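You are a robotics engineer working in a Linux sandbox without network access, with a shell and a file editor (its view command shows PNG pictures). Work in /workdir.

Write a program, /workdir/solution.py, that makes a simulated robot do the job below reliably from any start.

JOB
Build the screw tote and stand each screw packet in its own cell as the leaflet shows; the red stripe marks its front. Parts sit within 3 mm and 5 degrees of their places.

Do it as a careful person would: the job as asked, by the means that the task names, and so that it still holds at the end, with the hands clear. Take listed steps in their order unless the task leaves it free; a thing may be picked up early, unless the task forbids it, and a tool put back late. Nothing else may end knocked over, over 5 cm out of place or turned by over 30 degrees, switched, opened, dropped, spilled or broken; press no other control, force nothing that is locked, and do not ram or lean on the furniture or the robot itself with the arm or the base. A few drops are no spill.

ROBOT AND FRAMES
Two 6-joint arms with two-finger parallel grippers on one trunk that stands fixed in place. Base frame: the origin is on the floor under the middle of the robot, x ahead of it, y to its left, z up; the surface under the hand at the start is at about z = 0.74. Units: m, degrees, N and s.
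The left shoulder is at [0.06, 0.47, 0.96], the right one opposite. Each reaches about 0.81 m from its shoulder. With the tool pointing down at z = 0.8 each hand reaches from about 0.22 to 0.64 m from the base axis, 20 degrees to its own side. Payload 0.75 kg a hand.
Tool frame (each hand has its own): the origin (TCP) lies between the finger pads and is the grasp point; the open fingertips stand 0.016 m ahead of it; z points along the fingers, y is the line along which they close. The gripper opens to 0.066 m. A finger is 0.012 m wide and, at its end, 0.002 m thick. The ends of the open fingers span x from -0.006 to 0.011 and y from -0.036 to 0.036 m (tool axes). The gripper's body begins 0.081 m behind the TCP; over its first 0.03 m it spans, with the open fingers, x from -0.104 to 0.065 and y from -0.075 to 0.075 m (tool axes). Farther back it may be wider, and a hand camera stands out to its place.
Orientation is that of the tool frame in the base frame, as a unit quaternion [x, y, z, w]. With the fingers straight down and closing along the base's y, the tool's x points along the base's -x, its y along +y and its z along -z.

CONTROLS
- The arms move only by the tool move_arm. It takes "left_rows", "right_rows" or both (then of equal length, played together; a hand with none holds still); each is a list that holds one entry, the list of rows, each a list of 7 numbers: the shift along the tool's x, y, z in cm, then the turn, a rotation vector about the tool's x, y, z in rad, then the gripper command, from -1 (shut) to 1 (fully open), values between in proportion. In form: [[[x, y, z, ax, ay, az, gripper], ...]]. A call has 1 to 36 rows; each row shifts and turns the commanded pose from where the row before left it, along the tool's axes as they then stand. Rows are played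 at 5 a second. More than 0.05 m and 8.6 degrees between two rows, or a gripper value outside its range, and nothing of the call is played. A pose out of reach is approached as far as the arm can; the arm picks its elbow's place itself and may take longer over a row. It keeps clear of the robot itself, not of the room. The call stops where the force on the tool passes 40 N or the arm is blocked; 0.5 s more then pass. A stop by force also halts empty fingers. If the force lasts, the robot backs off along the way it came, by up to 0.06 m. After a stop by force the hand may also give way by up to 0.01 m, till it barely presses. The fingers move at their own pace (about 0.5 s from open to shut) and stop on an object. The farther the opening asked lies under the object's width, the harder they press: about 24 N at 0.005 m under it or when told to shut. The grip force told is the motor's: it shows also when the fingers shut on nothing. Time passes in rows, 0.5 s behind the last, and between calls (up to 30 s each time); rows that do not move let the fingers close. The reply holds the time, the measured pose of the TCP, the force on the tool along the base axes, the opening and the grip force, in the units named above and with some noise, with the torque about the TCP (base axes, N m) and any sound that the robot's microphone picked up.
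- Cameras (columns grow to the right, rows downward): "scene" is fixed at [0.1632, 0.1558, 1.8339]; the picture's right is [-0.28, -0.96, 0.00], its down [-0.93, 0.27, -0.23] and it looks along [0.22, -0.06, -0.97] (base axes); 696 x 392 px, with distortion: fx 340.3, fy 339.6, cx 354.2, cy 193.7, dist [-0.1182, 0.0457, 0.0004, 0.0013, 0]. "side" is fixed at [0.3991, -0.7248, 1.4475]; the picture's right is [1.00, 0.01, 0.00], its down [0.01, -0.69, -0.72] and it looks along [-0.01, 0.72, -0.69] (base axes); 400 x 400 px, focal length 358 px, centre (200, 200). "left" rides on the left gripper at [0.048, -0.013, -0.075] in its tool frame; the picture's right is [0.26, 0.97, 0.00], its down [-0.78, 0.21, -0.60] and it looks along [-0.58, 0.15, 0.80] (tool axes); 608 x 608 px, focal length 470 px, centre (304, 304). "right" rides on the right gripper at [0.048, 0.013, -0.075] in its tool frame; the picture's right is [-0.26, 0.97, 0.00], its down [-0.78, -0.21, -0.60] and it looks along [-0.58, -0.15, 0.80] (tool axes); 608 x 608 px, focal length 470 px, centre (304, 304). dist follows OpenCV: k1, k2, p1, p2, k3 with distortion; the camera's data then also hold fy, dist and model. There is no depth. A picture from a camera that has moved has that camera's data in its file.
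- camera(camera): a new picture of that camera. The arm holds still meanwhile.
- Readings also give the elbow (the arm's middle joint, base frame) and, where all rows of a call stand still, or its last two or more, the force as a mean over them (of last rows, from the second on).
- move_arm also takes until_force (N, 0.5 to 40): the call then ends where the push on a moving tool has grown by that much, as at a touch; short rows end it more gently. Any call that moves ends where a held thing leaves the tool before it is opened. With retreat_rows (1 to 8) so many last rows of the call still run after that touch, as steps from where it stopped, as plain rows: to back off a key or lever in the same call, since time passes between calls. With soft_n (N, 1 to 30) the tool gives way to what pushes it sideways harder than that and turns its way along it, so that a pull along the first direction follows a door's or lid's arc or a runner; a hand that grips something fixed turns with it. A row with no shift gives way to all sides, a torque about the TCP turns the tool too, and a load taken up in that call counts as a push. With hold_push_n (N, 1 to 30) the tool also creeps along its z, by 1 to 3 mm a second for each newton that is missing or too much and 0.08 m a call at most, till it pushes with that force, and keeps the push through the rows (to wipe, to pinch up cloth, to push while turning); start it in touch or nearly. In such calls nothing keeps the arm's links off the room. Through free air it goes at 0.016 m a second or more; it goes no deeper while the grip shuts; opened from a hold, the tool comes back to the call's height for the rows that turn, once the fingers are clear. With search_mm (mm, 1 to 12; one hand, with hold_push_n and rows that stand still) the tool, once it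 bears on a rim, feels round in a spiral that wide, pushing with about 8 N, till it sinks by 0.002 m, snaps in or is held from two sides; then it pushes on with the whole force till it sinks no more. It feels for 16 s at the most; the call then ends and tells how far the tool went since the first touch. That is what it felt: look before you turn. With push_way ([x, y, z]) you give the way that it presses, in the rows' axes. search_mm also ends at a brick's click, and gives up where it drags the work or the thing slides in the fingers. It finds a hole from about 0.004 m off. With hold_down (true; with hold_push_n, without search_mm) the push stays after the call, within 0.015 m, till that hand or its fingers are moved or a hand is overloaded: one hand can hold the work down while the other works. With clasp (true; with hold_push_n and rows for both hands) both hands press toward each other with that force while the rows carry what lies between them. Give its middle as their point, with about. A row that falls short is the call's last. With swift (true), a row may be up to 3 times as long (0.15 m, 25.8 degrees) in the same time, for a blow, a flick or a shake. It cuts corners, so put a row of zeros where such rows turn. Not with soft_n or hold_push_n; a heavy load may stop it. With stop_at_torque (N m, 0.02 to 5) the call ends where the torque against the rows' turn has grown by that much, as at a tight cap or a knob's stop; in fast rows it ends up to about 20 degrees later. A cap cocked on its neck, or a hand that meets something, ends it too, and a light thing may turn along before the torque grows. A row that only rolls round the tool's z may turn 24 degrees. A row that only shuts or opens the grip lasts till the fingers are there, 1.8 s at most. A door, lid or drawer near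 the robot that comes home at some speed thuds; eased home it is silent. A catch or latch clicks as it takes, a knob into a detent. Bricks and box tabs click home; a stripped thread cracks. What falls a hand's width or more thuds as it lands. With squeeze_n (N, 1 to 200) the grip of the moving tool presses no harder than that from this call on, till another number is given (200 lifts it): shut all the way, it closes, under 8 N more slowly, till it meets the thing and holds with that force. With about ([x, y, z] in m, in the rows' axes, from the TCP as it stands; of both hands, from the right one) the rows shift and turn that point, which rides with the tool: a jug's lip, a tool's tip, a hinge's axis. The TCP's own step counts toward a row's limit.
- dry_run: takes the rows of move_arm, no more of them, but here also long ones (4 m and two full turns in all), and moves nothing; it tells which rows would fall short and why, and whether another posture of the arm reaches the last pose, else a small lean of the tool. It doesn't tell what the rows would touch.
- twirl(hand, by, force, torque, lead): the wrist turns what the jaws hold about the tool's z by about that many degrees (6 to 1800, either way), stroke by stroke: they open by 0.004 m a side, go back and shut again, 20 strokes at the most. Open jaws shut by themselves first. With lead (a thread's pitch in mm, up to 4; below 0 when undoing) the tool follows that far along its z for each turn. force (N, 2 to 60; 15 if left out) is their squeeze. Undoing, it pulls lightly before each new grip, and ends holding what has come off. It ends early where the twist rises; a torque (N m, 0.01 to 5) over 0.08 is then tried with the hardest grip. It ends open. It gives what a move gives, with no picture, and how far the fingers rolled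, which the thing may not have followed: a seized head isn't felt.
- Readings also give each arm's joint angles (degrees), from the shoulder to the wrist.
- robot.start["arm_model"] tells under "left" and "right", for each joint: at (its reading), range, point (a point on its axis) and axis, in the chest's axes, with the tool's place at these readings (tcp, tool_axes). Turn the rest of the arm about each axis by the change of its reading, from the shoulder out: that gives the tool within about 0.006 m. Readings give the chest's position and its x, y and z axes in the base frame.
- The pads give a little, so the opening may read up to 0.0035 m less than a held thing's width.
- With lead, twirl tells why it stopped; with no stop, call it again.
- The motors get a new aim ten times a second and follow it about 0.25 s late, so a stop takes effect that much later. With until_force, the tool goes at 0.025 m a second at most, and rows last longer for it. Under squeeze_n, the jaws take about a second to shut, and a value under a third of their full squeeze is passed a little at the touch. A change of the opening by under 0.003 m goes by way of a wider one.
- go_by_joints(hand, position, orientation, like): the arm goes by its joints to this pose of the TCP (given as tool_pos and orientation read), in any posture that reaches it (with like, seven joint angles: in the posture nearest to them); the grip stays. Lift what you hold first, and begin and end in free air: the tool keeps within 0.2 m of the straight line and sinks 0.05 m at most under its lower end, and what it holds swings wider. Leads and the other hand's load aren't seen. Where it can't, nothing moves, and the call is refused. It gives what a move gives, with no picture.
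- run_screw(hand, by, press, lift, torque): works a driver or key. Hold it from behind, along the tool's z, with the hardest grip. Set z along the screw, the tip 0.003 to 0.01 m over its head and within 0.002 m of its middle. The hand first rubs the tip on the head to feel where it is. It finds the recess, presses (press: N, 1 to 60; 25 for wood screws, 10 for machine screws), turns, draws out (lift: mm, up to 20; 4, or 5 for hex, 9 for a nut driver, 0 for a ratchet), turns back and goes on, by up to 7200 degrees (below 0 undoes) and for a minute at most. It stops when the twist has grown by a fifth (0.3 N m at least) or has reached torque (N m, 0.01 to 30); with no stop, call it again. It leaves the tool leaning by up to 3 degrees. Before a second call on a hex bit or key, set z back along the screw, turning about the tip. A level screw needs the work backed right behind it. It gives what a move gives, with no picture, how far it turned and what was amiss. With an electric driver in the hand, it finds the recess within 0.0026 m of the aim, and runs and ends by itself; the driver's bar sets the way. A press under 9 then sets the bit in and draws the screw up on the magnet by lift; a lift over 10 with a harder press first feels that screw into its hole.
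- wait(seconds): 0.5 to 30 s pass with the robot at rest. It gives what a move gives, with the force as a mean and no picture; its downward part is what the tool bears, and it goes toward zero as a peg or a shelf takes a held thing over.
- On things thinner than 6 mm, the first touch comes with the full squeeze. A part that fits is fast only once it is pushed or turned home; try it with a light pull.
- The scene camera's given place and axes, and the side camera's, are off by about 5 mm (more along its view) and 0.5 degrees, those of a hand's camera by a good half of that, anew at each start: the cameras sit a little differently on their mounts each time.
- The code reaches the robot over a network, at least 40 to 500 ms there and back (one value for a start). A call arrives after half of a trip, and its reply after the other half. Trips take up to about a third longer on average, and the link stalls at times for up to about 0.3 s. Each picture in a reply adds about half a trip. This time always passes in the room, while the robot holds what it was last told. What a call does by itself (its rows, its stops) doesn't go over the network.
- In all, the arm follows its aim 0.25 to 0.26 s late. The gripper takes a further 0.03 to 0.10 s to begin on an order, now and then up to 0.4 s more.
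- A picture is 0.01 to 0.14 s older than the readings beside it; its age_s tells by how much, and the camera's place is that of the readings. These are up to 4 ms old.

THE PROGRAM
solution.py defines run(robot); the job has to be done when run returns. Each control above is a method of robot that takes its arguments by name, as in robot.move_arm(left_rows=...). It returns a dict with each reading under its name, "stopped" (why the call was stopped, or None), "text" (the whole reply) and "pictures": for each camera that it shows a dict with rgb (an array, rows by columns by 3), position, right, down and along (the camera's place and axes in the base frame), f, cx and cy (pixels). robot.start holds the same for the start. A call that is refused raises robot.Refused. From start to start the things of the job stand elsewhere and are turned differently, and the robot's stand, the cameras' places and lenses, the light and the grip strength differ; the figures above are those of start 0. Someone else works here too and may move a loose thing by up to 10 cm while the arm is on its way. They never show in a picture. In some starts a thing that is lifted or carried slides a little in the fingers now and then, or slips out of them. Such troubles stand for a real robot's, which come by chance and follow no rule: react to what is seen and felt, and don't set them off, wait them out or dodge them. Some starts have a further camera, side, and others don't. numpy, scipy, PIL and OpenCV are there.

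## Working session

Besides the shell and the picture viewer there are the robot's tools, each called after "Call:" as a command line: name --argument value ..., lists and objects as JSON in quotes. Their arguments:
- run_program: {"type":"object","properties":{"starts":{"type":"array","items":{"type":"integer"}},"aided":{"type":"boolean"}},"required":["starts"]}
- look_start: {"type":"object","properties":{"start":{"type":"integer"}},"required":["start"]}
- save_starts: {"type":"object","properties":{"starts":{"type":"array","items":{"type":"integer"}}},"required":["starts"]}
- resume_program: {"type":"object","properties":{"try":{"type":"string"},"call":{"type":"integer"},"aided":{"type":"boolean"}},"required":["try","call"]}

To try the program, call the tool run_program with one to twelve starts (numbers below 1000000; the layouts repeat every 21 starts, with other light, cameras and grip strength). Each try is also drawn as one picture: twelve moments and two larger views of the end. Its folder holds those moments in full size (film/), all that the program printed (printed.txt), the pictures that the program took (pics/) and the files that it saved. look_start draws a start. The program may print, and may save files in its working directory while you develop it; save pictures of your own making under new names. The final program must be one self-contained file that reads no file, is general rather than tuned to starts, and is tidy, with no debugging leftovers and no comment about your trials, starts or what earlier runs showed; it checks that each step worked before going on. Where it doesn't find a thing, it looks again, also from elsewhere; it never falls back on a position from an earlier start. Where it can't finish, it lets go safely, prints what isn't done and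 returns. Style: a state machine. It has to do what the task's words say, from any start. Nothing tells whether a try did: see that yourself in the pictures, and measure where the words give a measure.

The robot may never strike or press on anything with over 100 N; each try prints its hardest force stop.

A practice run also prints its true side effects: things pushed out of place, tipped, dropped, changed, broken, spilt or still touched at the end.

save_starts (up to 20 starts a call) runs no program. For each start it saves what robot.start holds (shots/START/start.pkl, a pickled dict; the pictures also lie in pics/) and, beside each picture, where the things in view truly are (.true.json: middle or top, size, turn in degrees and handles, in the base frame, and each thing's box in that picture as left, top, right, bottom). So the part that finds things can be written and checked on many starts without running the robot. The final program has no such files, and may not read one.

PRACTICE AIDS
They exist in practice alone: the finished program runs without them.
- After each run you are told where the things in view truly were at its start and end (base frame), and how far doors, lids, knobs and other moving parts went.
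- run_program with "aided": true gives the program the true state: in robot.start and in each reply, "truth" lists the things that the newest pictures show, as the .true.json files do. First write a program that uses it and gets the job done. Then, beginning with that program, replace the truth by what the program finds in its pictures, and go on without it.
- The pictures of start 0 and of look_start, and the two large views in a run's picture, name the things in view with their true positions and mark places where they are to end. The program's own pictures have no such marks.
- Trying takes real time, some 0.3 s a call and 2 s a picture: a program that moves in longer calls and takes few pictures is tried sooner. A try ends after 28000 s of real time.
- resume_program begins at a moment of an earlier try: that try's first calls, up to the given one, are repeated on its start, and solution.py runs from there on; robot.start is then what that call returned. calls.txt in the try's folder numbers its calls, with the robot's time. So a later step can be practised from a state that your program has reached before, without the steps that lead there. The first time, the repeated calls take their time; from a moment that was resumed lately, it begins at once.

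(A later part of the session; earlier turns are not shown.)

```bash
cd /workdir && for d in runs/030_*; do echo -n "$(basename $d) "; grep TRIAL $d/log.txt | awk '{for(i=1;i<=NF;i++) if($i=="TRIAL"){printf "%s%s%s ", $(i+1), ($(i+2)=="True"?"+":"-"), ($(i+4)==1?"o":"i")}; if(NR==7) printf "| "}'; echo; done; W=190 ./lg 030_start200014 0 300 '.' | grep -v -E 'follow|track' | tail -150 | cut -c1-190
```

```text
030_start200005 long+i tilt+o dir+i long+i dir+o peck+o tilt+o | long+o dir+o long+i peck+i dir+i tilt+i tilt+o 
030_start200006 tilt+o tilt+o long+i dir+i peck+o dir+i long+i | tilt+i dir-i dir-o tilt+i long+i peck-o long-o 
030_start200008 tilt+o long+o dir+o tilt+i peck+o long+i dir+o | dir+i tilt+i dir+o peck+i long+i long+i tilt+o 
030_start200009 peck-i long+i tilt+o long+o dir+i dir+i tilt+o | dir+o long-o peck+o tilt+o long+o tilt+i dir+i 
030_start200010 tilt+i peck+i long+i dir+o tilt+o dir+i long+i | dir+i dir+i tilt+o long+i long-o tilt+o peck-o 
030_start200011 peck+i long+i dir+i dir+o tilt+o tilt+o long+o | tilt+o dir+o dir+i peck-o tilt+o long+i long-o 
030_start200014 tilt+i long-o long-o peck-i dir+i tilt+i dir+i | 
030_start200021 tilt+o long+i tilt-o dir+o peck-i long-o dir-o | long-o tilt+i long+i dir+i dir+o tilt+i peck+o 
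030_start200023 long+i tilt+o dir+o long+i peck+i dir+o tilt+o | tilt+o long+i dir+o long+i tilt+i dir+o peck+o 
030_start200024 long+o dir+o long+i tilt+i peck+i dir+i tilt+i | peck+i long+i long+i dir+o dir+i tilt+i tilt+o 
030_start200028 tilt-i peck-i long+o dir+o dir+i long+i tilt+i | dir-o tilt+i peck-o long-o tilt-i dir-o long+i 
030_start200037 dir+o dir+o long+i peck+o tilt+o long+i tilt+o | peck+o tilt+o tilt+o long-o dir+o dir+o long-o 
[185 465] fit@185 floor n25 q0.88 z1 [-0 -0.1 0.2 0 -0 0 ]
[185 465] fit@185 holder n75 q0.92 z1 [0.1 0 -0.1 0 0 0 ]
[185 465] fit@185 green packet n70 q0.96 z1 [-0 0.1 -0.1 -0 -0 -0 ]
[185 465] fit@185 blue packet n50 q1.00 z1 [-0.1 -0 0 -0 0 -0 ]
[185 465] fit@185 purple packet n59 q1.00 z0 [-0 -0 -0 -0 0 -0.]
[185 465] fit@185 post n27 q1.00 z0 [-0 0 0 -0 0 0.]
[186 469] move left rows10 to [400.9 161.2 902.5] err [-0 -1.4 0.8] dq [-0.2 0.02 -0.21 0.34 0.05 -0.12] w 0.066
[188 470] fit@188 holder n68 q0.88 z1 [0.1 -0.2 0.1 -0 -0 0 ]
[188 470] fit@188 green packet n51 q0.96 z0 [-0 -0.1 -0.1 0 0 0 ]
[188 470] fit@188 rail n94 q1.00 z0 [-0.1 -0 -0 0 0 0 ]
[188 470] fit@188 post n89 q0.91 z0 [0 -0 0 -0 -0 0.]
[189 475] move right rows14 to [272.7 -16.1 887.8] err [0.9 0.3 1.6] dq [-0.09 -0.12 -0.11 0.01 0.02 -0.12] w 0.066
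[191 476] fit@191 floor n189 q0.97 z1 [-0.4 -0.3 0 -0 0 0 ]
[191 476] fit@191 holder n102 q0.85 z0 [-0.1 0.2 -0 0 0 -0 ]
[191 476] fit@191 rail n115 q1.00 z1 [-0.1 0.2 0.2 -0 0 -0 ]
[191 476] fit@191 post n69 q0.99 z1 [0 0 0 0 0 -0.]
[191 476] LOCATE post True 0.47 [408 31 785.] -> [408 30 790.] [0.02 0 1 ] [0.95, 0.71, 0.61]
[192 485] move right rows6 to [376.3 4.8 851.8] err [-2.5 0.2 1.7] dq [0.19 -0.41 0.43 0.12 -0.07 -0.07] w 0.066
[194 486] fit@194 floor n210 q1.00 z1 [0.4 -0 -0.3 -0 -0 -0 ]
[194 486] fit@194 rack n215 q0.92 z1 [-0 0.1 0.1 -0 0 -0 ]
[194 486] fit@194 post n78 q0.90 z3 [-0.1 -0.2 0 0 -0 0.1]
[194 486] fit@194 post n109 q0.59 z36 [0 0 0 0 0 -0.]
[195 492] move left rows16 to [363.2 148.3 962.6] err [-1.9 1.1 -2.4] dq [-0.15 -0.11 0.6 0.27 -0.27 -0.41] w 0.066
[197 493] fit@197 holder n61 q0.92 z1 [-0.2 0.2 -0 0 0 0 ]
[197 493] fit@197 rail n77 q0.64 z2 [0.1 -0.2 -0 -0 -0 0.1]
[197 493] fit@197 post n55 q1.00 z0 [0 -0.1 0 0 -0 0 ]
[197 493] sight@197 post 0.37 [412.28 27.94 759.87]
[198 497] move left rows8 to [412.2 346.7 967.2] err [1.7 -0.1 -1 ] dq [0.22 0.15 0.03 -0.16 -0.57 0.04] w 0.066
[200 498] fit@200 rack n90 q1.00 z1 [-0.1 -0.4 0.1 -0 0 0 ]
[200 498] fit@200 post n43 q1.00 z1 [0.1 0.1 0 -0.1 -0 -0 ]
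[200 498] sight@200 post 0.14 [408.69 381.49 753.7 ]
[201 505] move left rows18 to [430.8 611.1 964.7] err [2.2 -0.5 -0.5] dq [-0.16 0.32 -0.43 0.08 0 -0.21] w 0.066
[203 506] fit@203 rack n329 q0.97 z1 [0.2 0 0.2 0 0 0 ]
[203 506] sight@203 post 0.14 [439.12 492.28 751 ]
[204 511] move right rows14 to [569.1 -387.9 963.8] err [-1.3 -0.3 -0.6] dq [-0.04 -0.49 1 0.14 -0.52 0.1 ] w 0.066
[206 512] fit@206 orange packet n30 q1.00 z0 [0.1 0.1 -0.1 0 -0 0 ]
[206 512] fit@206 yellow packet n51 q1.00 z3 [-0.6 0.2 -0.1 0 0 0.1]
[206 512] sight@206 post 0.16 [674.99 -554.67 753.7 ]
[207 520] move right rows24 to [581.3 -139 969.5] err [-0.3 -1.1 3.3] dq [-0.11 -0.54 0.39 0.13 -0.19 0.05] w 0.066
[209 521] fit@209 red packet n83 q0.96 z1 [-0.1 -0.3 -0.1 -0 -0 0 ]
[209 521] fit@209 green packet n24 q0.96 z1 [-0 0.2 -0.1 0 -0 0 ]
[209 521] fit@209 blue packet n28 q0.93 z0 [-0 -0 -0 0 0 -0.]
[209 521] fit@209 purple packet n55 q0.95 z1 [0 0 -0.1 -0 -0 -0 ]
[209 521] sight@209 post 0.10 [406.27 195.28 759.74]
[210 526] move left rows16 to [532.2 127.9 953.3] err [0.1 -0.2 -0.2] dq [-0.02 0.19 -0.31 0.02 0.22 0.01] w 0.066
[212 527] fit@212 floor n144 q1.00 z4 [-0.1 0.8 -0 0.1 0 -0 ]
[212 527] fit@212 green packet n62 q0.98 z1 [0 0.1 0 -0 0 -0 ]
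[212 527] fit@212 blue packet n72 q0.97 z0 [-0 -0 -0.1 -0 0 -0 ]
[212 527] fit@212 post n81 q0.93 z1 [-0 -0 0 0 -0 -0.]
[212 527] sight@212 post 0.31 [744.03 105.03 753.7 ]
[213 531] move left rows9 to [595.8 382.5 968.5] err [-0.4 -1.7 1.1] dq [-0.22 -0.3 0.34 0.08 -0.31 -0.19] w 0.066
[215 533] fit@215 floor n245 q0.98 z2 [-0.3 -0.4 -0.2 -0.1 0 -0 ]
[215 533] fit@215 rack n189 q0.98 z2 [-0 -0.1 0.4 -0 0 0 ]
[215 533] fit@215 holder n120 q0.95 z1 [-0.1 -0.1 0.1 -0 0 -0 ]
[215 533] sight@215 post 0.15 [413.64 29.57 759.87]
[216 536] move left rows7 to [596.1 577 968.7] err [-0.9 0.5 0.7] dq [0.09 -0.24 0.25 -0.09 -0.11 -0.21] w 0.066
[218 538] fit@218 rack n320 q0.97 z6 [0.2 -0.7 0.5 -0.1 -0 0 ]
[218 538] sight@218 post 0.17 [533.04 755.22 753.7 ]
[218 538] TROUBLE not found: post ['search']
[218 538] STATE recover post
[218 538] STATE make_room post
[219 538] PLAN post right from [395 -51 779.] to [370 -330 754.] lean 15 15 at [0 0 30.] w 0.022 final True [] 0.3s
[219 538] STATE pick post
[220 543] move right rows9 to [406.8 -50.2 848.8] err [-0.6 0.8 3.1] dq [0.15 -0.62 0.54 -0.1 -0.39 0.21] w 0.066
[222 544] fit@222 rail n101 q1.00 z2 [-0.2 -0.5 -0.2 -0 0 -0 ]
[222 544] fit@222 post n57 q0.98 z2 [-0 -0.1 0.1 -0.2 0.3 0 ]
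[224 548] move right rows1 to [407.6 -51.4 848.9] err [-0.1 -0.7 2.8] dq [0.01 -0.79 0.92 -0.14 -0.51 -0.03] w 0.033
[225 550] move right rows6 to [399.2 -51.6 817 ] err [-1.4 -0.9 -1.9] dq [0.07 0.13 0.17 -0.07 0.13 -0.02] w 0.033
[226 552] move right rows1 to [401.4 -49.8 821.4] err [0.8 0.8 2.4] dq [-0.01 -0.4 0.25 0.03 -0.39 -0.01] w 0.033
[227 554] move right rows5 to [396.1 -50.7 802.6] err [1.1 -0.1 4.9] dq [-0.09 -0.63 0.21 -0 0.03 -0.12] w 0.033
[228 555] move right rows1 to [396.2 -50.1 797.8] err [1.1 0.4 0.2] dq [-0.01 -0.15 0.19 -0.13 -0.47 -0.13] w 0.033
[229 557] move right rows1 to [395.9 -50.2 799.3] err [0.9 0.4 1.6] dq [-0.01 0.14 -0.62 -0.11 0.52 -0.03] w 0.033
[230 559] move right rows1 to [395.9 -48.5 800.3] err [0.9 2.1 2.7] dq [0.01 -0.03 -0.49 0.19 0.13 0.18] w 0.033
[231 560] move right rows1 to [395 -51.7 794.1] err [-0 -1.2 -3.5] dq [-0.01 0.36 0.01 -0.2 -0.06 0 ] w 0.033
[232 562] move right rows1 to [395.5 -50.5 797.8] err [0.5 0 0.2] dq [-0 -0.03 0 -0.1 -0.08 -0.02] w 0.033
[233 563] STATE set_down post
[234 565] move right rows5 to [396.4 -51.5 821.9] err [0.4 -0.7 -1.1] dq [0.01 0.06 0.08 -0.25 -0.08 0.12] w 0.021
[235 570] move right rows17 to [368.3 -333.6 821.9] err [-1.4 -1.9 -0.5] dq [-0.17 -0.05 0.18 -0.32 0.18 0.15] w 0.021
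[237 571] fit@237 floor n13 q1.00 z2 [0.3 1.1 -0.4 0 -0 -0.1]
[237 571] fit@237 post n44 q1.00 z0 [0.2 -0.4 0.2 -0.3 -0.4 -0.1]
[238 574] move right rows4 to [369.1 -331.7 801.1] err [-0.9 -0.3 -1 ] dq [-0.06 0.13 0.1 0.16 -0.01 -0.2 ] w 0.021
[239 576] move right rows3 to [370.9 -330.3 798.4] err [0.8 1.1 2.2] dq [0.13 -0.34 -0.08 -0.04 0.11 0.26] w 0.0209
[241 580] move right rows9 to [372.7 -343.3 845.3] err [1 -0.1 -1.5] dq [-0.09 0.4 -0.19 0.09 -0.07 -0.08] w 0.0329
[241 580] STATE make_room post
[242 580] PLAN rail left from [328 184 748.] to [340 610 740.] lean 0 0 at [0 0 8.] w 0.022 final True [] 1.0s
[242 580] STATE pick rail
[243 587] move left rows16 to [329.7 180.3 813.9] err [0.1 -0.5 2.8] dq [-0.01 -0.36 -0.05 -0.07 0.25 -0.05] w 0.066
[245 588] fit@245 holder n131 q0.90 z2 [0 0.2 -0.3 -0 -0 0.1]
[245 588] fit@245 rail n118 q1.00 z0 [-0 -0 -0 -0 0 0.]
[245 588] fit@245 rail n37 q1.00 z0 [0 -0.1 0 0 -0 -0 ]
[247 591] move left rows1 to [328.5 179.6 812.4] err [-0.8 -1.2 1.5] dq [-0.28 -0.26 0.09 0.19 -0.08 -0.34] w 0.033
[248 594] move left rows6 to [326.7 181.2 783.5] err [-2.7 0.5 0.6] dq [-0.2 -0.37 0.55 -0.11 -0.18 -0.02] w 0.033
[249 596] move left rows1 to [328 181.3 782.9] err [-1.4 0.5 0.1] dq [-0.13 -0.04 0.05 0.08 0.3 0.18] w 0.033
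[250 598] move left rows4 to [329.4 181 759.5] err [-0 0.2 -1.4] dq [-0 0.24 -0.1 0.07 0.02 -0.23] w 0.033
[251 599] move left rows1 to [330.3 179.4 762.3] err [1 -1.4 1.4] dq [0.01 -0.24 0.08 -0.12 -0.41 -0 ] w 0.033
[252 601] move left rows1 to [329.6 180.2 761 ] err [0.2 -0.5 0.2] dq [-0.05 -0.04 0.02 0.09 -0.18 0 ] w 0.033
[253 602] STATE set_down rail
[254 604] move left rows5 to [329.5 180.4 785.7] err [0.1 -0.1 -0.3] dq [0 -0.02 0.11 0 -0.24 -0.1 ] w 0.0208
[255 612] move left rows28 to [340.8 614 786.1] err [0.7 0.6 0.1] dq [0.08 0.09 -0.2 -0.08 0.11 0.27] w 0.0208
[257 613] fit@257 rail n34 q1.00 z1 [-0.6 0.1 -0.3 0.2 -0 0.1]
[258 615] move left rows3 to [339.7 615.2 766.7] err [-0.4 1.3 0.2] dq [0.28 -0.02 -0.05 -0.13 0.05 0.53] w 0.0208
[259 617] move left rows4 to [339.7 614.5 761.6] err [-0.4 0.6 1.1] dq [0.18 -0.17 -0.08 -0.17 0.37 0.14] w 0.0208
[261 622] move left rows9 to [340.7 615.3 810 ] err [1.2 -0 -1.5] dq [-0.11 0.39 -0.17 0.01 -0.23 -0.18] w 0.0328
[261 622] STATE make_room rail
[262 622] PLAN rail left from [337 -23 748.] to [540 590 740.] lean 0 0 at [20 0 8.] w 0.022 final True [] 1.6s
[262 622] STATE pick rail
[263 630] move left rows21 to [345.1 1.8 812.4] err [1.8 2.6 1.1] dq [0.33 -0.29 0.35 -0.1 0.1 -0.09] w 0.0329
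[266 632] fit@266 holder n118 q0.10 z1 [0 0 0 -0 0 0.]
[266 632] fit@266 rail n54 q1.00 z17 [-3.1 5.8 0.1 -0 -0 4.8]
[268 636] move left rows2 to [338.6 -1.8 814.4] err [3.4 -0.1 3.4] dq [0.25 -0.26 -0.19 0.15 -0.04 0.26] w 0.0329
[269 638] move left rows1 to [339.5 -0 813 ] err [4.3 1.6 2.1] dq [0.42 -0.3 0.16 0.13 -0.22 -0.07] w 0.033
[270 639] move left rows1 to [337.3 -1.3 813.4] err [2.1 0.3 2.5] dq [0.16 -0.22 -0.08 0.16 0.05 -0.07] w 0.0329
[271 642] move left rows6 to [342.3 -6.8 808.8] err [7 -5.1 25.9] dq [0.26 -2.37 -0.58 0.33 0.57 -0.26] w 0.0324
[272 644] move left rows3 to [342.4 -7.6 808.5] err [7.2 -5.9 25.6] dq [0.25 -2.37 -0.51 0.26 0.25 -0.05] w 0.0328
[273 646] move left rows3 to [343.1 -7.8 807.8] err [7.8 -6.1 24.8] dq [0.33 -2.36 -0.37 0.14 -0.13 -0.04] w 0.0328
[274 647] move left rows3 to [342.6 -6.6 807.3] err [7.3 -5 24.4] dq [0.33 -2.37 -0.26 0.22 0.09 -0.26] w 0.0328
[275 649] move left rows3 to [342.3 -7 807.2] err [7 -5.3 24.3] dq [0.3 -2.39 -0.19 0.15 -0.05 -0.24] w 0.0329
[276 651] move left rows3 to [341.6 -6.8 807 ] err [6.4 -5.2 24.1] dq [0.22 -2.38 -0.19 0.24 0.07 -0.26] w 0.0331
[277 654] move left rows9 to [345.8 -15 805.1] err [10.5 -13.3 44.2] dq [0.2 -4.07 -0.86 0.14 0.15 -0.05] w 0.0328
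[278 657] move left rows5 to [344.8 -13.1 803.7] err [9.5 -11.5 42.8] dq [0.22 -4.38 0.05 0.1 -0.35 -0.05] w 0.0329
[279 659] move left rows5 to [344.8 -13.6 803.7] err [9.5 -11.9 42.7] dq [0.22 -4.02 -0.68 0.04 0.35 0.06] w 0.0328
[280 661] move left rows5 to [344.4 -13.8 803.1] err [9.1 -12.1 42.2] dq [0.18 -4.21 -0.18 0.02 -0.25 -0.32] w 0.033
[281 664] move left rows5 to [344.6 -14 803.3] err [9.3 -12.3 42.3] dq [0.18 -3.98 -0.67 0.03 0.22 0.05] w 0.0328
[282 666] move left rows5 to [344.2 -14.2 803 ] err [8.9 -12.6 42.1] dq [0.1 -4.06 -0.45 0.13 -0.04 -0.02] w 0.033
[282 666] TROUBLE the fingers do not get around the rail ['pick', 'pick']
[282 666] STATE recover rail
[282 666] STATE make_room rail
[284 670] move left rows10 to [270.9 -57.8 834.7] err [-7 1.2 -10.7] dq [-0.49 1.21 -0.34 -0.41 0.66 0.68] w 0.0328
[285 671] REPLY {'heard': 'thud'} 
[287 672] fit@287 floor n179 q0.98 z4 [1 0.7 -0.3 0 -0 -0.1]
[287 672] fit@287 holder n127 q0.02 z0 [0 0 0 -0 -0 0.]
[287 672] fit@287 rail n118 q0.07 z0 [0 -0 -0 0 -0 0.]
[287 672] sight@287 rail 0.19 [248.84 -64.85 740 ]
[288 679] move left rows17 to [289.9 62.4 814.3] err [-4.9 4.7 -7.7] dq [-0.13 0.42 0.82 0.1 -0.1 -0.24] w 0.0658
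[290 680] fit@290 floor n53 q1.00 z1 [0.6 0.3 0.3 0 -0 -0 ]
[290 680] fit@290 green packet n75 q0.97 z7 [-0.1 0.1 0.6 0 0.2 0 ]
[290 680] fit@290 rail n124 q0.11 z2 [0 -0 0 -0 -0 0.]
[290 680] sight@290 rail 0.16 [269.56 49.12 740 ]
[291 684] move right rows10 to [392.2 -82.1 826.4] err [1.4 -0.8 0.6] dq [-0.12 0.11 -0.37 -0.19 0.34 -0.02] w 0.0329
[294 687] fit@294 rail n122 q0.12 z1 [0 0 0 -0 -0 -0.]
[294 687] sight@294 rail 0.09 [290.93 -46.52 740 ]
[295 694] move left rows22 to [402.2 69.7 843.2] err [-4.9 2.9 -8 ] dq [-0.06 0.47 0.77 -0.06 0.18 0.44] w 0.0658
[297 695] fit@297 rail n129 q0.05 z0 [0 -0 0 0 0 -0.]
[297 695] sight@297 rail 0.10 [295.63 -63.27 740 ]
[297 695] TROUBLE the rail is not where it was seen ['make_room', 'inspect']
[297 695] STATE recover rail
[297 695] STATE make_room rail
[298 695] PLAN green packet right from [488 -91 773.] to [590 -370 740.] lean 0 0 at [0 0 33.] w 0.042 final True [] 0.2s
[298 695] STATE pick green packet
[299 703] move left rows24 to [267.5 548.2 995.2] err [-2.5 -1.5 -4.3] dq [-0.07 0.3 0.63 -0.09 0.05 0.47] w 0.0658
```

View /workdir/runs/030_start200014/film.png

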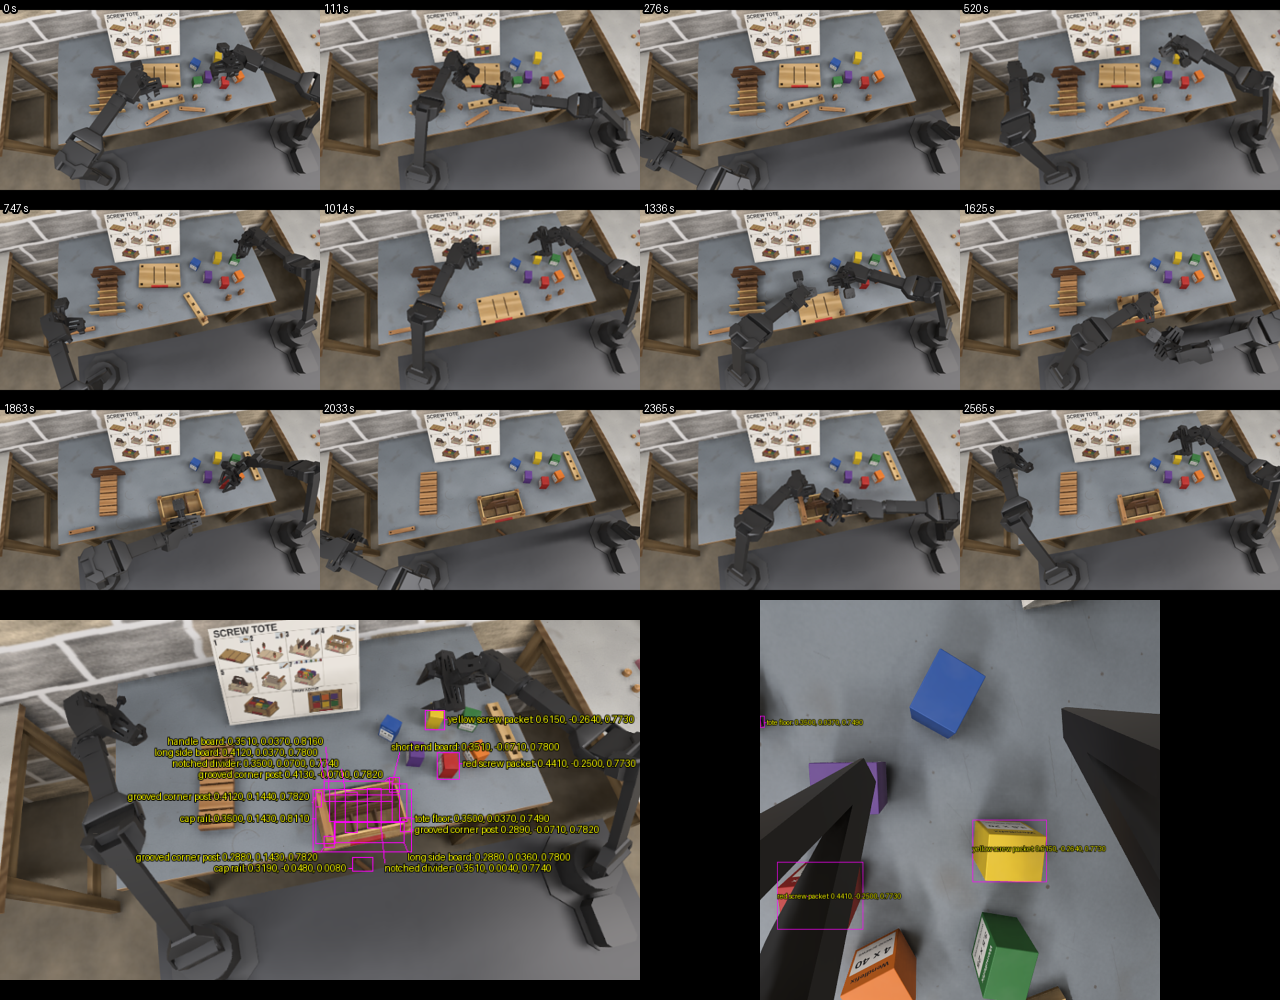

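```bash
cd /workdir && W=170 ./lg 030_start200014 0 185 'post|TROUBLE|STATE|PLAN|LOCATE' | cut -c1-170 | head -120; ls runs/030_start200014/pics | sed -n 1,80p | tr '\n' ' '
```

```text
[1 0] STATE survey None
[6 12] sight@6 post 0.62 [351.01 -242.25 753.7 ]
[6 12] sight@6 post 0.56 [400.63 262.56 753.7 ]
[6 12] sight@6 post 0.49 [390.93 -49.22 753.7 ]
[6 12] sight@6 post 0.49 [737.68 107.28 753.7 ]
[6 12] STATE calibrate None
[9 23] sight@9 post 0.32 [744.08 100.86 753.7 ]
[9 23] fit@9 post n69 q0.23 z6 [-0 0 0 0 0 0.]
[31 84] STATE read_leaflet None
[34 91] sight@34 post 0.27 [737.7 101.13 753.7 ]
[34 91] STATE take_stock None
[37 98] sight@37 post 0.64 [401.46 258.36 753.7 ]
[37 98] fit@37 post n77 q0.96 z2 [0.7 -0 0.5 -0 -0.2 0.3]
[40 106] fit@40 post n95 q0.76 z12 [1.9 -1.2 0.4 -0.1 0.2 0.2]
[40 106] STATE take_stock None
[43 111] sight@43 post 0.58 [389.61 -58.2 753.7 ]
[43 111] fit@43 post n107 q0.82 z2 [1.8 -0.9 -0.2 -0 -0 0.9]
[43 111] STATE take_stock None
[46 120] sight@46 post 0.22 [744.27 97.35 753.7 ]
[49 125] sight@49 post 0.25 [742.25 102.57 753.7 ]
[52 135] sight@52 post 0.20 [733.25 95.79 753.7 ]
[55 143] sight@55 post 0.06 [739.06 95.06 753.7 ]
[55 143] TROUBLE the post is not where it was seen ['take_stock', 'inspect']
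[55 143] STATE recover None
[55 143] STATE take_stock None
[58 148] STATE take_stock None
[61 153] STATE take_stock None
[64 158] sight@64 post 0.55 [352.66 -244.18 753.7 ]
[64 158] fit@64 post n93 q0.94 z4 [-0.2 -0.3 0.4 -0.1 0.1 0.5]
[64 158] STATE take_stock None
[67 163] STATE take_stock None
[70 168] STATE take_stock None
[73 173] STATE take_stock None
[73 173] STATE search None
[73 173] STATE survey None
[76 186] sight@76 post 0.47 [407.86 26.8 760.38]
[79 194] fit@79 post n70 q1.00 z8 [1.4 -0.5 0 -0 -0 0.2]
[82 199] fit@82 post n89 q0.99 z23 [0.2 -0.1 0.7 0 0.1 0.2]
[85 207] fit@85 post n126 q0.90 z9 [0 0.1 0.3 0 0 -0 ]
[85 207] LOCATE post True 0.45 [407 29 785.] -> [406 27 789.] [-0.08 0.06 1 ] [0.93, 0.5, 0.69]
[88 219] fit@88 post n127 q0.95 z0 [0 0.1 0.1 0.1 -0.1 -0 ]
[88 219] fit@88 post n108 q0.66 z4 [-1.2 1.7 -1.1 -0.4 -0.7 -0.5]
[88 219] STATE make_room None
[89 219] PLAN post left from [405 27 788.] to [340 540 754.] lean 5 0 at [0 0 30.] w 0.022 final True [] 0.3s
[89 219] STATE pick post
[94 240] fit@94 post n107 q0.88 z3 [-0 0.1 0.2 -0.1 -0 -0.1]
[94 240] fit@94 post n56 q0.46 z37 [-0 0 0 -0 0 0.]
[94 240] TROUBLE the post has moved ['pick', 'pick']
[94 240] STATE recover post
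[94 240] STATE take_stock post
[97 245] fit@97 post n70 q0.93 z1 [0.1 0 -0.1 -0 -0 0 ]
[100 252] fit@100 post n101 q0.90 z3 [0 0.1 0.3 0 0 0 ]
[103 259] fit@103 post n86 q0.98 z4 [0 0 0.2 0 0.1 -0 ]
[103 259] LOCATE post False 0.38 [405 27 788.] -> [405 27 788.] [-0.07 0.05 1 ] [0.85, 1.0, 0.95]
[103 259] TROUBLE the post is not where it was seen ['take_stock', 'inspect']
[103 259] STATE recover post
[103 259] STATE take_stock post
[103 259] STATE search post
[103 259] STATE survey post
[106 275] sight@106 post 0.39 [736.76 20.5 753.7 ]
[109 285] fit@109 post n41 q0.93 z0 [-0 -0 -0 0 -0 0.]
[109 285] sight@109 post 0.49 [408.57 30.43 759.92]
[112 290] fit@112 post n86 q0.98 z0 [-0 0 0 -0 -0 -0.]
[115 297] fit@115 post n76 q0.95 z3 [0.1 0 0.1 -0 0.1 -0 ]
[118 303] fit@118 post n148 q0.96 z1 [0 0.1 0.1 0 0 0 ]
[118 303] LOCATE post True 0.42 [409 30 785.] -> [410 27 786.] [-0.13 -0.1 0.99] [0.92, 0.38, 0.81]
[121 314] fit@121 post n44 q0.86 z1 [0.1 0.2 -0 -0 0 -0 ]
[121 314] fit@121 post n81 q0.51 z1 [-0 -0 -0 -0 0 0.]
[124 320] sight@124 post 0.11 [308.51 -502.66 753.7 ]
[127 325] fit@127 post n64 q0.95 z6 [-0.2 -0.4 0.4 0 -0 0.2]
[127 325] sight@127 post 0.10 [396.15 137.39 759.79]
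[130 332] fit@130 post n84 q0.98 z1 [-0 0 0 -0 -0 0.]
[130 332] sight@130 post 0.36 [407.55 30.7 759.89]
[133 338] fit@133 post n93 q0.96 z1 [0 0.2 0.1 -0 -0.1 -0.1]
[133 338] sight@133 post 0.13 [409.51 397.62 753.7 ]
[136 343] sight@136 post 0.16 [428.71 516.79 753.7 ]
[139 349] sight@139 post 0.12 [736.34 -550.61 753.7 ]
[142 356] sight@142 post 0.10 [406.12 195.28 759.75]
[145 362] sight@145 post 0.27 [736.02 105.53 753.7 ]
[148 367] sight@148 post 0.10 [405.09 136.21 759.8 ]
[151 372] sight@151 post 0.12 [752.25 753.12 753.7 ]
[151 372] TROUBLE not found: post ['search']
[151 372] STATE recover post
[151 372] STATE take_stock post
[151 372] STATE search post
[151 372] STATE survey post
[155 387] sight@155 post 0.47 [743.79 108 753.7 ]
[164 415] LOCATE post False 0.23 [744 108 778.] -> [744 108 778.] [-0 0 1.] [0.37, 0.33, 0.32]
[167 426] fit@167 post n30 q1.00 z0 [0 -0 -0 0 0 0.]
[167 426] sight@167 post 0.48 [407.91 30.4 759.89]
[170 430] fit@170 post n41 q0.98 z0 [-0 0 0 -0 -0 -0.]
[173 435] fit@173 post n93 q0.72 z1 [0 0 0.1 0 0 -0 ]
[176 442] fit@176 post n76 q0.96 z3 [0 0 0.1 -0 0 -0 ]
[176 442] LOCATE post False 0.45 [408 30 785.] -> [408 30 785.] [0 0 1.] [0.47, 0.71, 0.64]
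[179 453] sight@179 post 0.12 [330.97 -552.93 753.7 ]
[182 458] fit@182 post n99 q0.94 z3 [-0 -0.2 0.2 0 0 0.1]
[182 458] fit@182 post n101 q0.94 z2 [0.1 0 0.1 0 0 -0 ]
[182 458] sight@182 post 0.47 [408.54 30.67 759.88]
[185 465] fit@185 post n27 q1.00 z0 [-0 0 0 -0 0 0.]
000_left.json 000_left.png 000_right.json 000_right.png 000_scene.json 000_scene.png 000_side.json 000_side.png 007_scene.json 007_scene.png 011_left.json 011_left.png 015_left.json 015_left.png 019_left.json 019_left.png 023_left.json 023_left.png 029_right.json 029_right.png 033_right.json 033_right.png 037_right.json 037_right.png 041_right.json 041_right.png 045_left.json 045_left.png 049_left.json 049_left.png 053_left.json 053_left.png 057_left.json 057_left.png 061_left.json 061_left.png 064_left.json 064_left.png 069_left.json 069_left.png 073_right.json 073_right.png 076_right.json 076_right.png 080_right.json 080_right.png 083_right.json 083_right.png 087_right.json 087_right.png 090_right.json 090_right.png 094_right.json 094_right.png 098_scene.json 098_scene.png 1002_left.json 1002_left.png 1005_right.json 1005_right.png 1008_right.json 1008_right.png 1011_left.json 1011_left.png 1014_left.json 1014_left.png 1017_left.json 1017_left.png 101_left.json 101_left.png 1020_scene.json 1020_scene.png 1023_right.json 1023_right.png 1026_right.json 1026_right.png 1029_right.json 1029_right.png 1032_right.json 1032_right.png 
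```

```bash
cd /workdir && cat src/f_room.py
```

```text
# ---------------------------------------------------------------------------------------------
# The room: finding the things and keeping track of them
# ---------------------------------------------------------------------------------------------

WORK_AREA = np.array([[.17, -.75], [.86, .8]])
BASE_PLATE = (Shape('plate', 'wood').box(200, 620, -100, 0), shift([-.03, 0, .835]))
PEDESTAL = Shape('pedestal', 'wood').box(75, 75, -130, -20)
TABLE, LEAFLET_WIDTH = (.73, 1.3), .42
LEAFLET = functools.reduce(lambda shape, rise: shape.box(220, 100, rise, rise + 50, y=97 + .25 * rise, painted=False),
                           range(0, 300, 50), Shape('leaflet', 'wood'))
NUDGED = [(spread((2, 2, .1), (.1, .1, 1)),), (spread((10, 10, .1), (.1, .1, 6)),)]
GOOD_FIT = .6      # the share of a thing's edge points that must lie on edges in the picture


class Fall:
    """The search for a fallen thing in several pictures at once."""
    CELL, CELLS = .003, 100     # of the map of heights, to each side

    def __init__(self, views, thing, solids):
        self.shape, self.heading = thing.shape, heading(thing.pose)
        self.centre = thing.middle * [1, 1, 0] + TABLE_Z * Z
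        self.views = [(view, view.veil(solids)) for view in views]
        self.pixel = np.mean([norm(view.frame.pose[:3, 3] - self.centre) / view.focal[0] for view in views])
        steps, zenith = np.arange(-self.CELLS, self.CELLS + 1) * self.CELL, 50
        free = solids.free_share(self.centre + zenith * Z, self.centre + grid(steps, steps, [0]))
        self.relief = (TABLE_Z + zenith * (1 - free)).reshape(len(steps), -1).astype(np.float32)
        self.flips = shift(self.shape.middle) @ np.array([IDENTITY, *ANY_WAY_UP]) @ shift(-self.shape.middle)

    def height(self, poses):
        """How far the thing would hover over what lies under it."""
        points = carry(poses, np.vstack([self.shape.edges[some(len(self.shape.edges), 120), 0], self.shape.paint[::3]]))
        cells = (points - self.centre)[..., 1::-1] / self.CELL + self.CELLS
        return (points[..., 2] - sample(self.relief, cells, cv2.INTER_NEAREST)).min(1)

    def guesses(self, attitude, count=4000):
        def scatter(*sizes):
            return RANDOM.normal(size=(count, 3)) * RANDOM.choice(sizes, (count, 1)) * [1, 1, 0]

        turns = turn(scatter(0, .15, .5)) @ about(2, self.heading + scatter(.4, 3)[:, 0]) @ attitude
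        poses = shift(self.centre + scatter(.035, .07)) @ turns @ shift(-self.shape.middle)
        poses = poses @ RANDOM.choice(self.flips, count)
        poses = raised(poses, -self.height(poses))
        fill = np.mean([view.fill(self.shape, poses, veil) for view, veil in self.views], 0)
        return poses[np.argsort(.3 * RANDOM.random(count) - fill)[:count // 6]]

    def rate(self, poses, blur):
        match = np.mean([view.match(self.shape, poses, veil, blur) for view, veil in self.views], 0)
        if self.shape is POST:      # it does not stand on its peg
            match *= poses[:, 2, 2] > -.8
        return match / (1 + (np.maximum(self.height(poses), 0) / (.008 + blur * self.pixel)) ** 2)

    def shake(self, poses, blur):
        flips = RANDOM.choice(self.flips, len(poses), p=(.85, .05, .05, .05))
        return self.shape.shaken(poses @ flips, blur * self.pixel * RANDOM.choice((.2, .5, 1.3), (len(poses), 6)))

    def search(self):
        blurs = np.geomspace(max(2.5, .1 * self.shape.size / self.pixel), 1.2, 12)
        swarms = (np.concatenate([self.guesses(attitude) for _ in range(6)]) for attitude in self.shape.attitudes)
        options = [anneal(swarm, self.rate, self.shake, blurs, 1250) for swarm in swarms]
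        return max(options, key=lambda option: option[1])


class Room:
    def __init__(self, robot):
        self.robot, self.belief = robot, Belief()
        self.arms = left, right = [Arm(robot, self.belief, side) for side in ('left', 'right')]
        left.other, right.other = right, left
        self.overhead = Frame(self.belief, None, camera_pose(robot.start['pictures']['scene']), spread((5, 5, 10), .5))
        self.floor, self.rack, self.holder = (Thing(self.belief, shape) for shape in (FLOOR, RACK, HOLDER))
        self.boards = [Thing(self.belief, shape) for shape, _ in RACK_SLOTS]
        self.small = [Thing(self.belief, shape) for shape in (*PACKETS.values(), RAIL, RAIL, POST, POST, POST, POST)]
        self.things = [self.floor, self.rack, self.holder, *self.boards, *self.small]
        # Where the camera stood for pictures that are judged together.
        self.stands = [Frame(self.belief, self.floor, IDENTITY, spread(1, 1)) for _ in range(3)]
        self.table = np.array([[.35, -.4], [.75, .5]])      # two corners of what is known to be table
        self.leaflet = None     # its shape and pose
        self.phantoms = []      # shapes and poses that a look from close by has disproved
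        for board, (_, slot) in zip(self.boards, RACK_SLOTS):
            board.reset(self.rack, slot, spread((.5, .15, .1), .12))

    @property
    def present(self):
        return [thing for thing in self.things if thing.found]

    def family(self, root):
        return [root] + [thing for thing in self.things if thing.parent is root]

    def solids(self, without=()):
        fixed = [BASE_PLATE] + [(PEDESTAL, shift(arm.shoulder)) for arm in self.arms]
        return Solids(fixed + [self.leaflet] * bool(self.leaflet) +
                      [(thing.shape, thing.pose) for thing in self.present if thing not in without])

    def inside_table(self, points):
        """How far the points lie inside the table's outline."""
        return np.minimum(points[..., :2] - self.table[0], self.table[1] - points[..., :2]).min(-1)

    def view(self, picture, frame):
        view = View(picture, frame)
        for arm in self.arms:
            own = frame is arm.camera
            margin = int(7 + 4 * arm.camera.doubt(arm.tool)[:3].max() / MM) if own else 1 + 3 * bool(frame.parent)
            for side, levels in itertools.product((-1, 1), itertools.pairwise(FINGER[:, 0])):
                corners = np.vstack([finger_section(z, side, arm.width) for z in levels])
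                view.cover(carry(arm.tool.pose, corners), margin)
            if not own:
                middles, radii = arm.balls(arm.joints, arm.width)
                view.cover_balls(middles[radii > .012], radii[radii > .012])
        points = grid(np.arange(.2, .85, .015), np.arange(-.6, .7, .015), [TABLE_Z])
        points = points[(self.inside_table(points) > .01) & view.shows(view.pixels(points))]
        points = points[some(len(points), 500)]
        view.balance(points[~self.solids().hide(frame.pose[:3, 3], points)])
        return view

    def overview(self):
        return self.view(self.robot.camera(camera='scene')['pictures']['scene'], self.overhead)

    def look(self, *arms):
        pictures = [arm.photograph() for arm in arms]
        return [self.view(picture, arm.camera) for picture, arm in zip(pictures, arms)]

    def map_table(self, view):
        """Finds the table's rims and the leaflet's foot in the overhead picture."""
        def step(points, way, low, high):
            ahead, behind = view.pixels(points + way), view.pixels(points - way)
            bright, dark = (np.clip(view.image[view.index(pixels)][..., 2], low, high) for pixels in (ahead, behind))
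            return np.mean(np.clip(bright - dark, -.08, .08) * view.shows(ahead) * view.shows(behind), axis=-1)

        xs, ys = np.arange(.19, .42, .004), np.arange(-.2, .3, .004)
        rims = xs[:, None, None] * X + grid([0], np.arange(-.4, .5, .01), [TABLE_Z])
        front = xs[step(rims, .006 * X, .1, .45).argmax()]
        rims = ys[:, None, None] * Y + grid(front + np.arange(.03, .68, .01), [0], [TABLE_Z])
        middle = ys[sum(step(rims + side * TABLE[1] / 2 * Y, -side * .006 * Y, .1, .45) for side in (-1, 1)).argmax()]
        self.table = np.array([[front, middle - TABLE[1] / 2], [front + TABLE[0], middle + TABLE[1] / 2]])

        def rate(poses, blur):
            foot = carry(poses, grid(np.linspace(-1, 1, 60) * LEAFLET_WIDTH / 2, [0], [0]))
            return sum(step(foot, way * poses[:, None, :3, 1], .56, .7) for way in (blur, blur, .02, .05)) / 4

        def shake(poses, blur):
            return poses @ motion(RANDOM.normal(size=(len(poses), 6)) * blur * [2, .5, 0, 0, 0, 3])

        places = grid(front + np.arange(.25, .65, .02), middle + np.arange(-.3, .3, .04), np.arange(-20, 21, 5) * DEG)
        guesses = shift(places * [1, 1, 0] + TABLE_Z * Z) @ about(2, places[:, 2] - math.pi / 2)
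        pose, score = anneal(guesses, rate, shake, (.025, .015, .01, .006, .004), 750)
        if score < .03:
            raise Trouble('the leaflet is not in view')
        self.leaflet = LEAFLET, pose

    def taken(self, view, without):
        """The pixels that show known things."""
        mask = np.zeros_like(view.covered)
        known = [(thing.shape, thing.pose) for thing in self.present if thing not in without]
        for shape, pose in known + self.phantoms * (view.frame is self.overhead):
            for corners in carry(pose, shape.corners).reshape(-1, 8, 3):
                view.cover(corners, 1, mask)
        return mask

    def looks(self, view, thing):
        """The shape of a thing with all that sits on it."""
        group = self.family(thing)
        if len(group) == 1:
            return thing.shape
        whole, inward = Shape(thing.shape.kind, 'wood'), inverse(thing.pose)
        eye = carry(inward, view.frame.pose[:3, 3]) if thing.found or thing.astray else Z
        for part in group:
            others = Solids((other.shape, inward @ other.pose) for other in group if other is not part)
            whole.add(part.shape, inward @ part.pose, functools.partial(others.hide, eye))
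        return whole

    def spot(self, view, shape, taken, attitude, level=TABLE_Z, near=None, count=2500):
        """The best pose of a shape that rests on a level, anywhere or near a point, and its score."""
        free = (view.tint(shape.tint) & ((taken | view.covered) == 0)).astype(np.uint8)
        depth = cv2.distanceTransform(free, cv2.DIST_L2, 3)
        pixels = np.argwhere(depth > 1.2)
        if len(pixels) < 4:
            return IDENTITY, 0
        pixels = pixels[RANDOM.integers(len(pixels), size=20000)]
        points = view.ground(pixels[:, ::-1], level - rotate(attitude, shape.corners - shape.middle)[:, 2].min())
        rim = np.where(points[:, 0] < .25, -.03, .008)      # the shadow of the robot's plate may pass for the rim
        keep = self.inside_table(points) > rim if near is None else norm((points - near)[:, :2], axis=1) < shape.size
        keep &= (points[:, :2] > WORK_AREA[0]).all(1) & (points[:, :2] < WORK_AREA[1]).all(1)
        chosen = np.flatnonzero(keep)[:2 * count]
        chosen = chosen[~Solids([self.leaflet]).hide(view.frame.pose[:3, 3], points[chosen])]
        if not len(chosen):
            return IDENTITY, 0
        chosen = np.resize(chosen, count)
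        guesses = shape.resting(about(2, RANDOM.uniform(0, 2 * math.pi, count)) @ attitude, points[chosen], level)
        return view.search(shape, guesses, taken)

    def sight(self, view, thing, near=None):
        """The best pose of a thing on the table, in the holder or in the rack, and its score."""
        shape, taken = self.looks(view, thing), self.taken(view, self.family(thing))
        options = [self.spot(view, shape, taken, attitude, near=near)
                   for attitude in (shape.attitudes if thing.astray else [IDENTITY])]
        for host, places in ((self.holder, HOLDER_SLOTS), (self.rack, RACK_SLOTS)):
            poses = [host.pose @ local for kind, local in places if kind is shape and host.found]
            poses = [pose for pose in poses if near is None or norm((pose[:3, 3] - near)[:2]) < .6 * shape.size]
            if poses:
                options.append(view.search(shape, np.array(poses), self.taken(view, [thing, host]), count=200))
        return max(options, key=lambda option: option[1])

    def adopt(self, view, thing, pose):
        """Believes that the thing is where the picture shows it."""
        pose = thing.shape.nearest(pose, thing.pose)
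        thing.reset(None, pose, spread(.1, .1))
        thing.loosen(spread((40, 40, 0), (0, 0, 20)), shift(thing.middle))
        pixel = norm(pose[:3, 3] - view.frame.pose[:3, 3]) / view.focal[0]
        error = 1.2 * pixel + MM
        thing.pin(view.frame, pose, [error, error, 1, 1, 1, 2 * error / thing.shape.size], shift(thing.middle))
        thing.found, thing.checked = True, False
        thing.facing[:] = 0

    def discover(self, view, thing):
        """Looks for a thing whose place is not known."""
        pose, score = self.sight(view, thing)
        if score > .4:
            self.adopt(view, thing, pose)
            for board in self.family(thing)[1:]:
                board.found = board.checked = True
        return thing.found

    def lose(self, thing):
        self.phantoms += [(thing.shape, thing.pose)] * (thing.parent is None and thing not in (self.floor, self.rack))
        thing.attach(None)
        thing.found, thing.checked, thing.astray = False, False, True

    def review(self):
        """Looks from overhead whether the loose things are still where they were."""
        view = self.overview()
        for thing in self.present:
            if thing.parent is None and len(self.family(thing)) == 1 and thing is not self.rack:
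                shown, tinted = view.painted(thing, self.solids([thing]))
                if shown > .8 and tinted < .3:
                    thing.checked = False
                    self.discover(view, thing)

    def examine(self, view, thing):
        """Settles from close by how a thing stands that has been seen from afar."""
        if thing.may_lean:
            return False
        pose, score = self.sight(view, thing, thing.middle)
        if score > .3:
            self.adopt(view, thing, pose)
            thing.checked = self.follow(view, [thing]).quality > GOOD_FIT
        return thing.checked

    def follow(self, view, things, slacks=()):
        """Fits things to a picture, allowing ever larger moves of the first if they do not fit well."""
        fit, cov = Fit(view, things, self.present), self.belief.cov
        for slack in slacks:
            if fit.quality < .85:
                self.belief.cov = cov.copy()
                things[0].loosen(*slack)
                wider = Fit(view, things, self.present)
                if wider.merit > max(fit.merit + .1, GOOD_FIT):
                    fit, cov = wider, self.belief.cov
                self.belief.cov = cov
        if fit.quality > GOOD_FIT:
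            fit.accept()
            if view.frame.parent and not things[0].seat:
                self.vote(view, things[0])
        return fit

    def vote(self, view, thing):
        """Gathers evidence of which way a post's grooves face, or which end of a packet bears the label."""
        facings = np.array(thing.shape.facings)
        if len(facings) == 1:
            return
        solids, eye = Solids.of(self.present), view.frame.pose[:3, 3]
        marks = np.zeros(len(facings))
        for i, pose in enumerate(thing.pose @ facings):
            side = rotate(pose, Y) @ unit(eye - thing.middle)
            if thing.shape is POST:
                marks[i] = view.groove(pose, solids)
            elif abs(side) > .25:
                points = carry(pose, grid(range(-20, 21, 4), [math.copysign(21, side)], range(11, 18, 2)) * MM)
                pixels = view.pixels(points)
                at = view.index(pixels[view.shows(pixels) & ~solids.hide(eye, points)])
                marks[i] = (1 - 2.0 * view.tint(thing.shape.tint)[at]).sum() / 25
        thing.facing += marks + np.roll(marks, -1) if thing.shape is POST else marks
        best = thing.facing.argmax()
        if best:
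            thing.relabel(facings[best])
            thing.facing = np.roll(thing.facing, -best)

    def confirm(self, view, thing):
        """Whether a hand's picture shows the thing about where it is believed to be."""
        if thing.checked or thing.shape.size > .06:
            thing.loosen(spread(.3, .3))
            slacks = [(spread((size, size, .1), (.1, .1, size / thing.shape.size / 15)), shift(thing.middle))
                      for size in (2, 8)]
            thing.checked = self.follow(view, self.family(thing), slacks).quality > GOOD_FIT
        return thing.checked or thing.parent is None and self.examine(view, thing)

    def agreement(self, views, thing):
        """Fits a thing to several pictures, and says how well it suits them all."""
        fits = [self.follow(view, [thing]) for view in views]
        return (sum(fit.count * fit.quality for fit in fits) + 15) / (sum(fit.count for fit in fits) + 20)

    def audit(self, views, thing):
        """Settles how a part lies on the tote: in its seat, or as one of the pictures suggests if that
        suits all of them clearly better. Says whether the part is there at all."""
        loose = thing.shape.loose
        if not loose and sum(len(view.visible(thing.shape, thing.pose, self.solids())) > 12 for view in views) < 2:
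            return True
        play = spread((.7, .7, .1), (.3, .3, 1)) if loose else spread((.5, .5, .3), 1)
        slacks = [spread((size, size, .1), (.3, .3, size)) if loose else spread((.5, .5, 2 * size), (1, size, 1))
                  for size in (2, 4)]

        def rate(local):
            thing.reset(self.floor, local, play)
            return self.agreement(views, thing)

        seated = rate(thing.seat.local)
        options = [(seated + (.02 if loose else .15), thing.seat.local)]
        for view, slack in itertools.product(views, slacks * int(options[0][0] < .9)):
            thing.reset(self.floor, thing.seat.local, slack)
            if self.follow(view, [thing]).quality > GOOD_FIT:
                local = thing.local
                options.append((rate(local), local))
        merit, local = max(options, key=lambda option: option[0])
        if loose or merit > max(options[0][0], GOOD_FIT):
            return rate(local) > .25
        thing.reset(self.floor, thing.seat.local, play)
        return seated > .25

    def locate(self, views, thing):
        """Settles how a thing lies that has fallen near its last place, on whatever it may lean."""
        last = thing.pose
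        pose, score = Fall(views, thing, self.solids([thing])).search()
        thing.reset(None, thing.shape.nearest(pose, last), spread(1, 1.5))
        thing.facing[:] = 0
        thing.checked = score > .3 and self.agreement(views, thing) > GOOD_FIT
        if not thing.checked:
            thing.reset(None, last, spread(1, 1))
        elif self.on_table(thing):
            self.rest(thing)
            self.agreement(views, thing)

    @staticmethod
    def settled(thing):
        """The nearest pose in which the thing rests on the table."""
        flat = level(thing.pose)
        return thing.shape.resting(about(2, heading(thing.pose @ inverse(flat))) @ flat, thing.middle)

    def on_table(self, thing):
        return np.abs(carry(thing.pose - self.settled(thing), thing.shape.corners)).max() < 3 * MM

    def rest(self, thing):
        """Believes that a thing has come to rest on the table."""
        thing.reset(None, self.settled(thing), spread(.1, .1))
        thing.loosen(spread((2, 2, 0), (0, 0, 2)), shift(thing.middle))

    def track(self, view, without=()):
        """Updates all that shows well in a hand's picture."""
        eye = view.frame.pose[:3, 3]
        for thing in self.present:
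            if thing.parent is None and thing not in without and norm(thing.middle - eye) < .3 + 2 * thing.shape.size:
                group = self.family(thing)
                shown, _ = view.painted(thing, Solids.of(t for t in self.present if t not in group))
                if thing in (self.floor, self.rack):
                    if shown > .15:
                        thing.checked |= self.follow(view, group).quality > GOOD_FIT
                elif shown > .6 and thing.checked:
                    self.follow(view, [thing])
                elif shown > .9 and view.frame.doubt()[3:].max() < .7 * DEG:
                    self.examine(view, thing)
```

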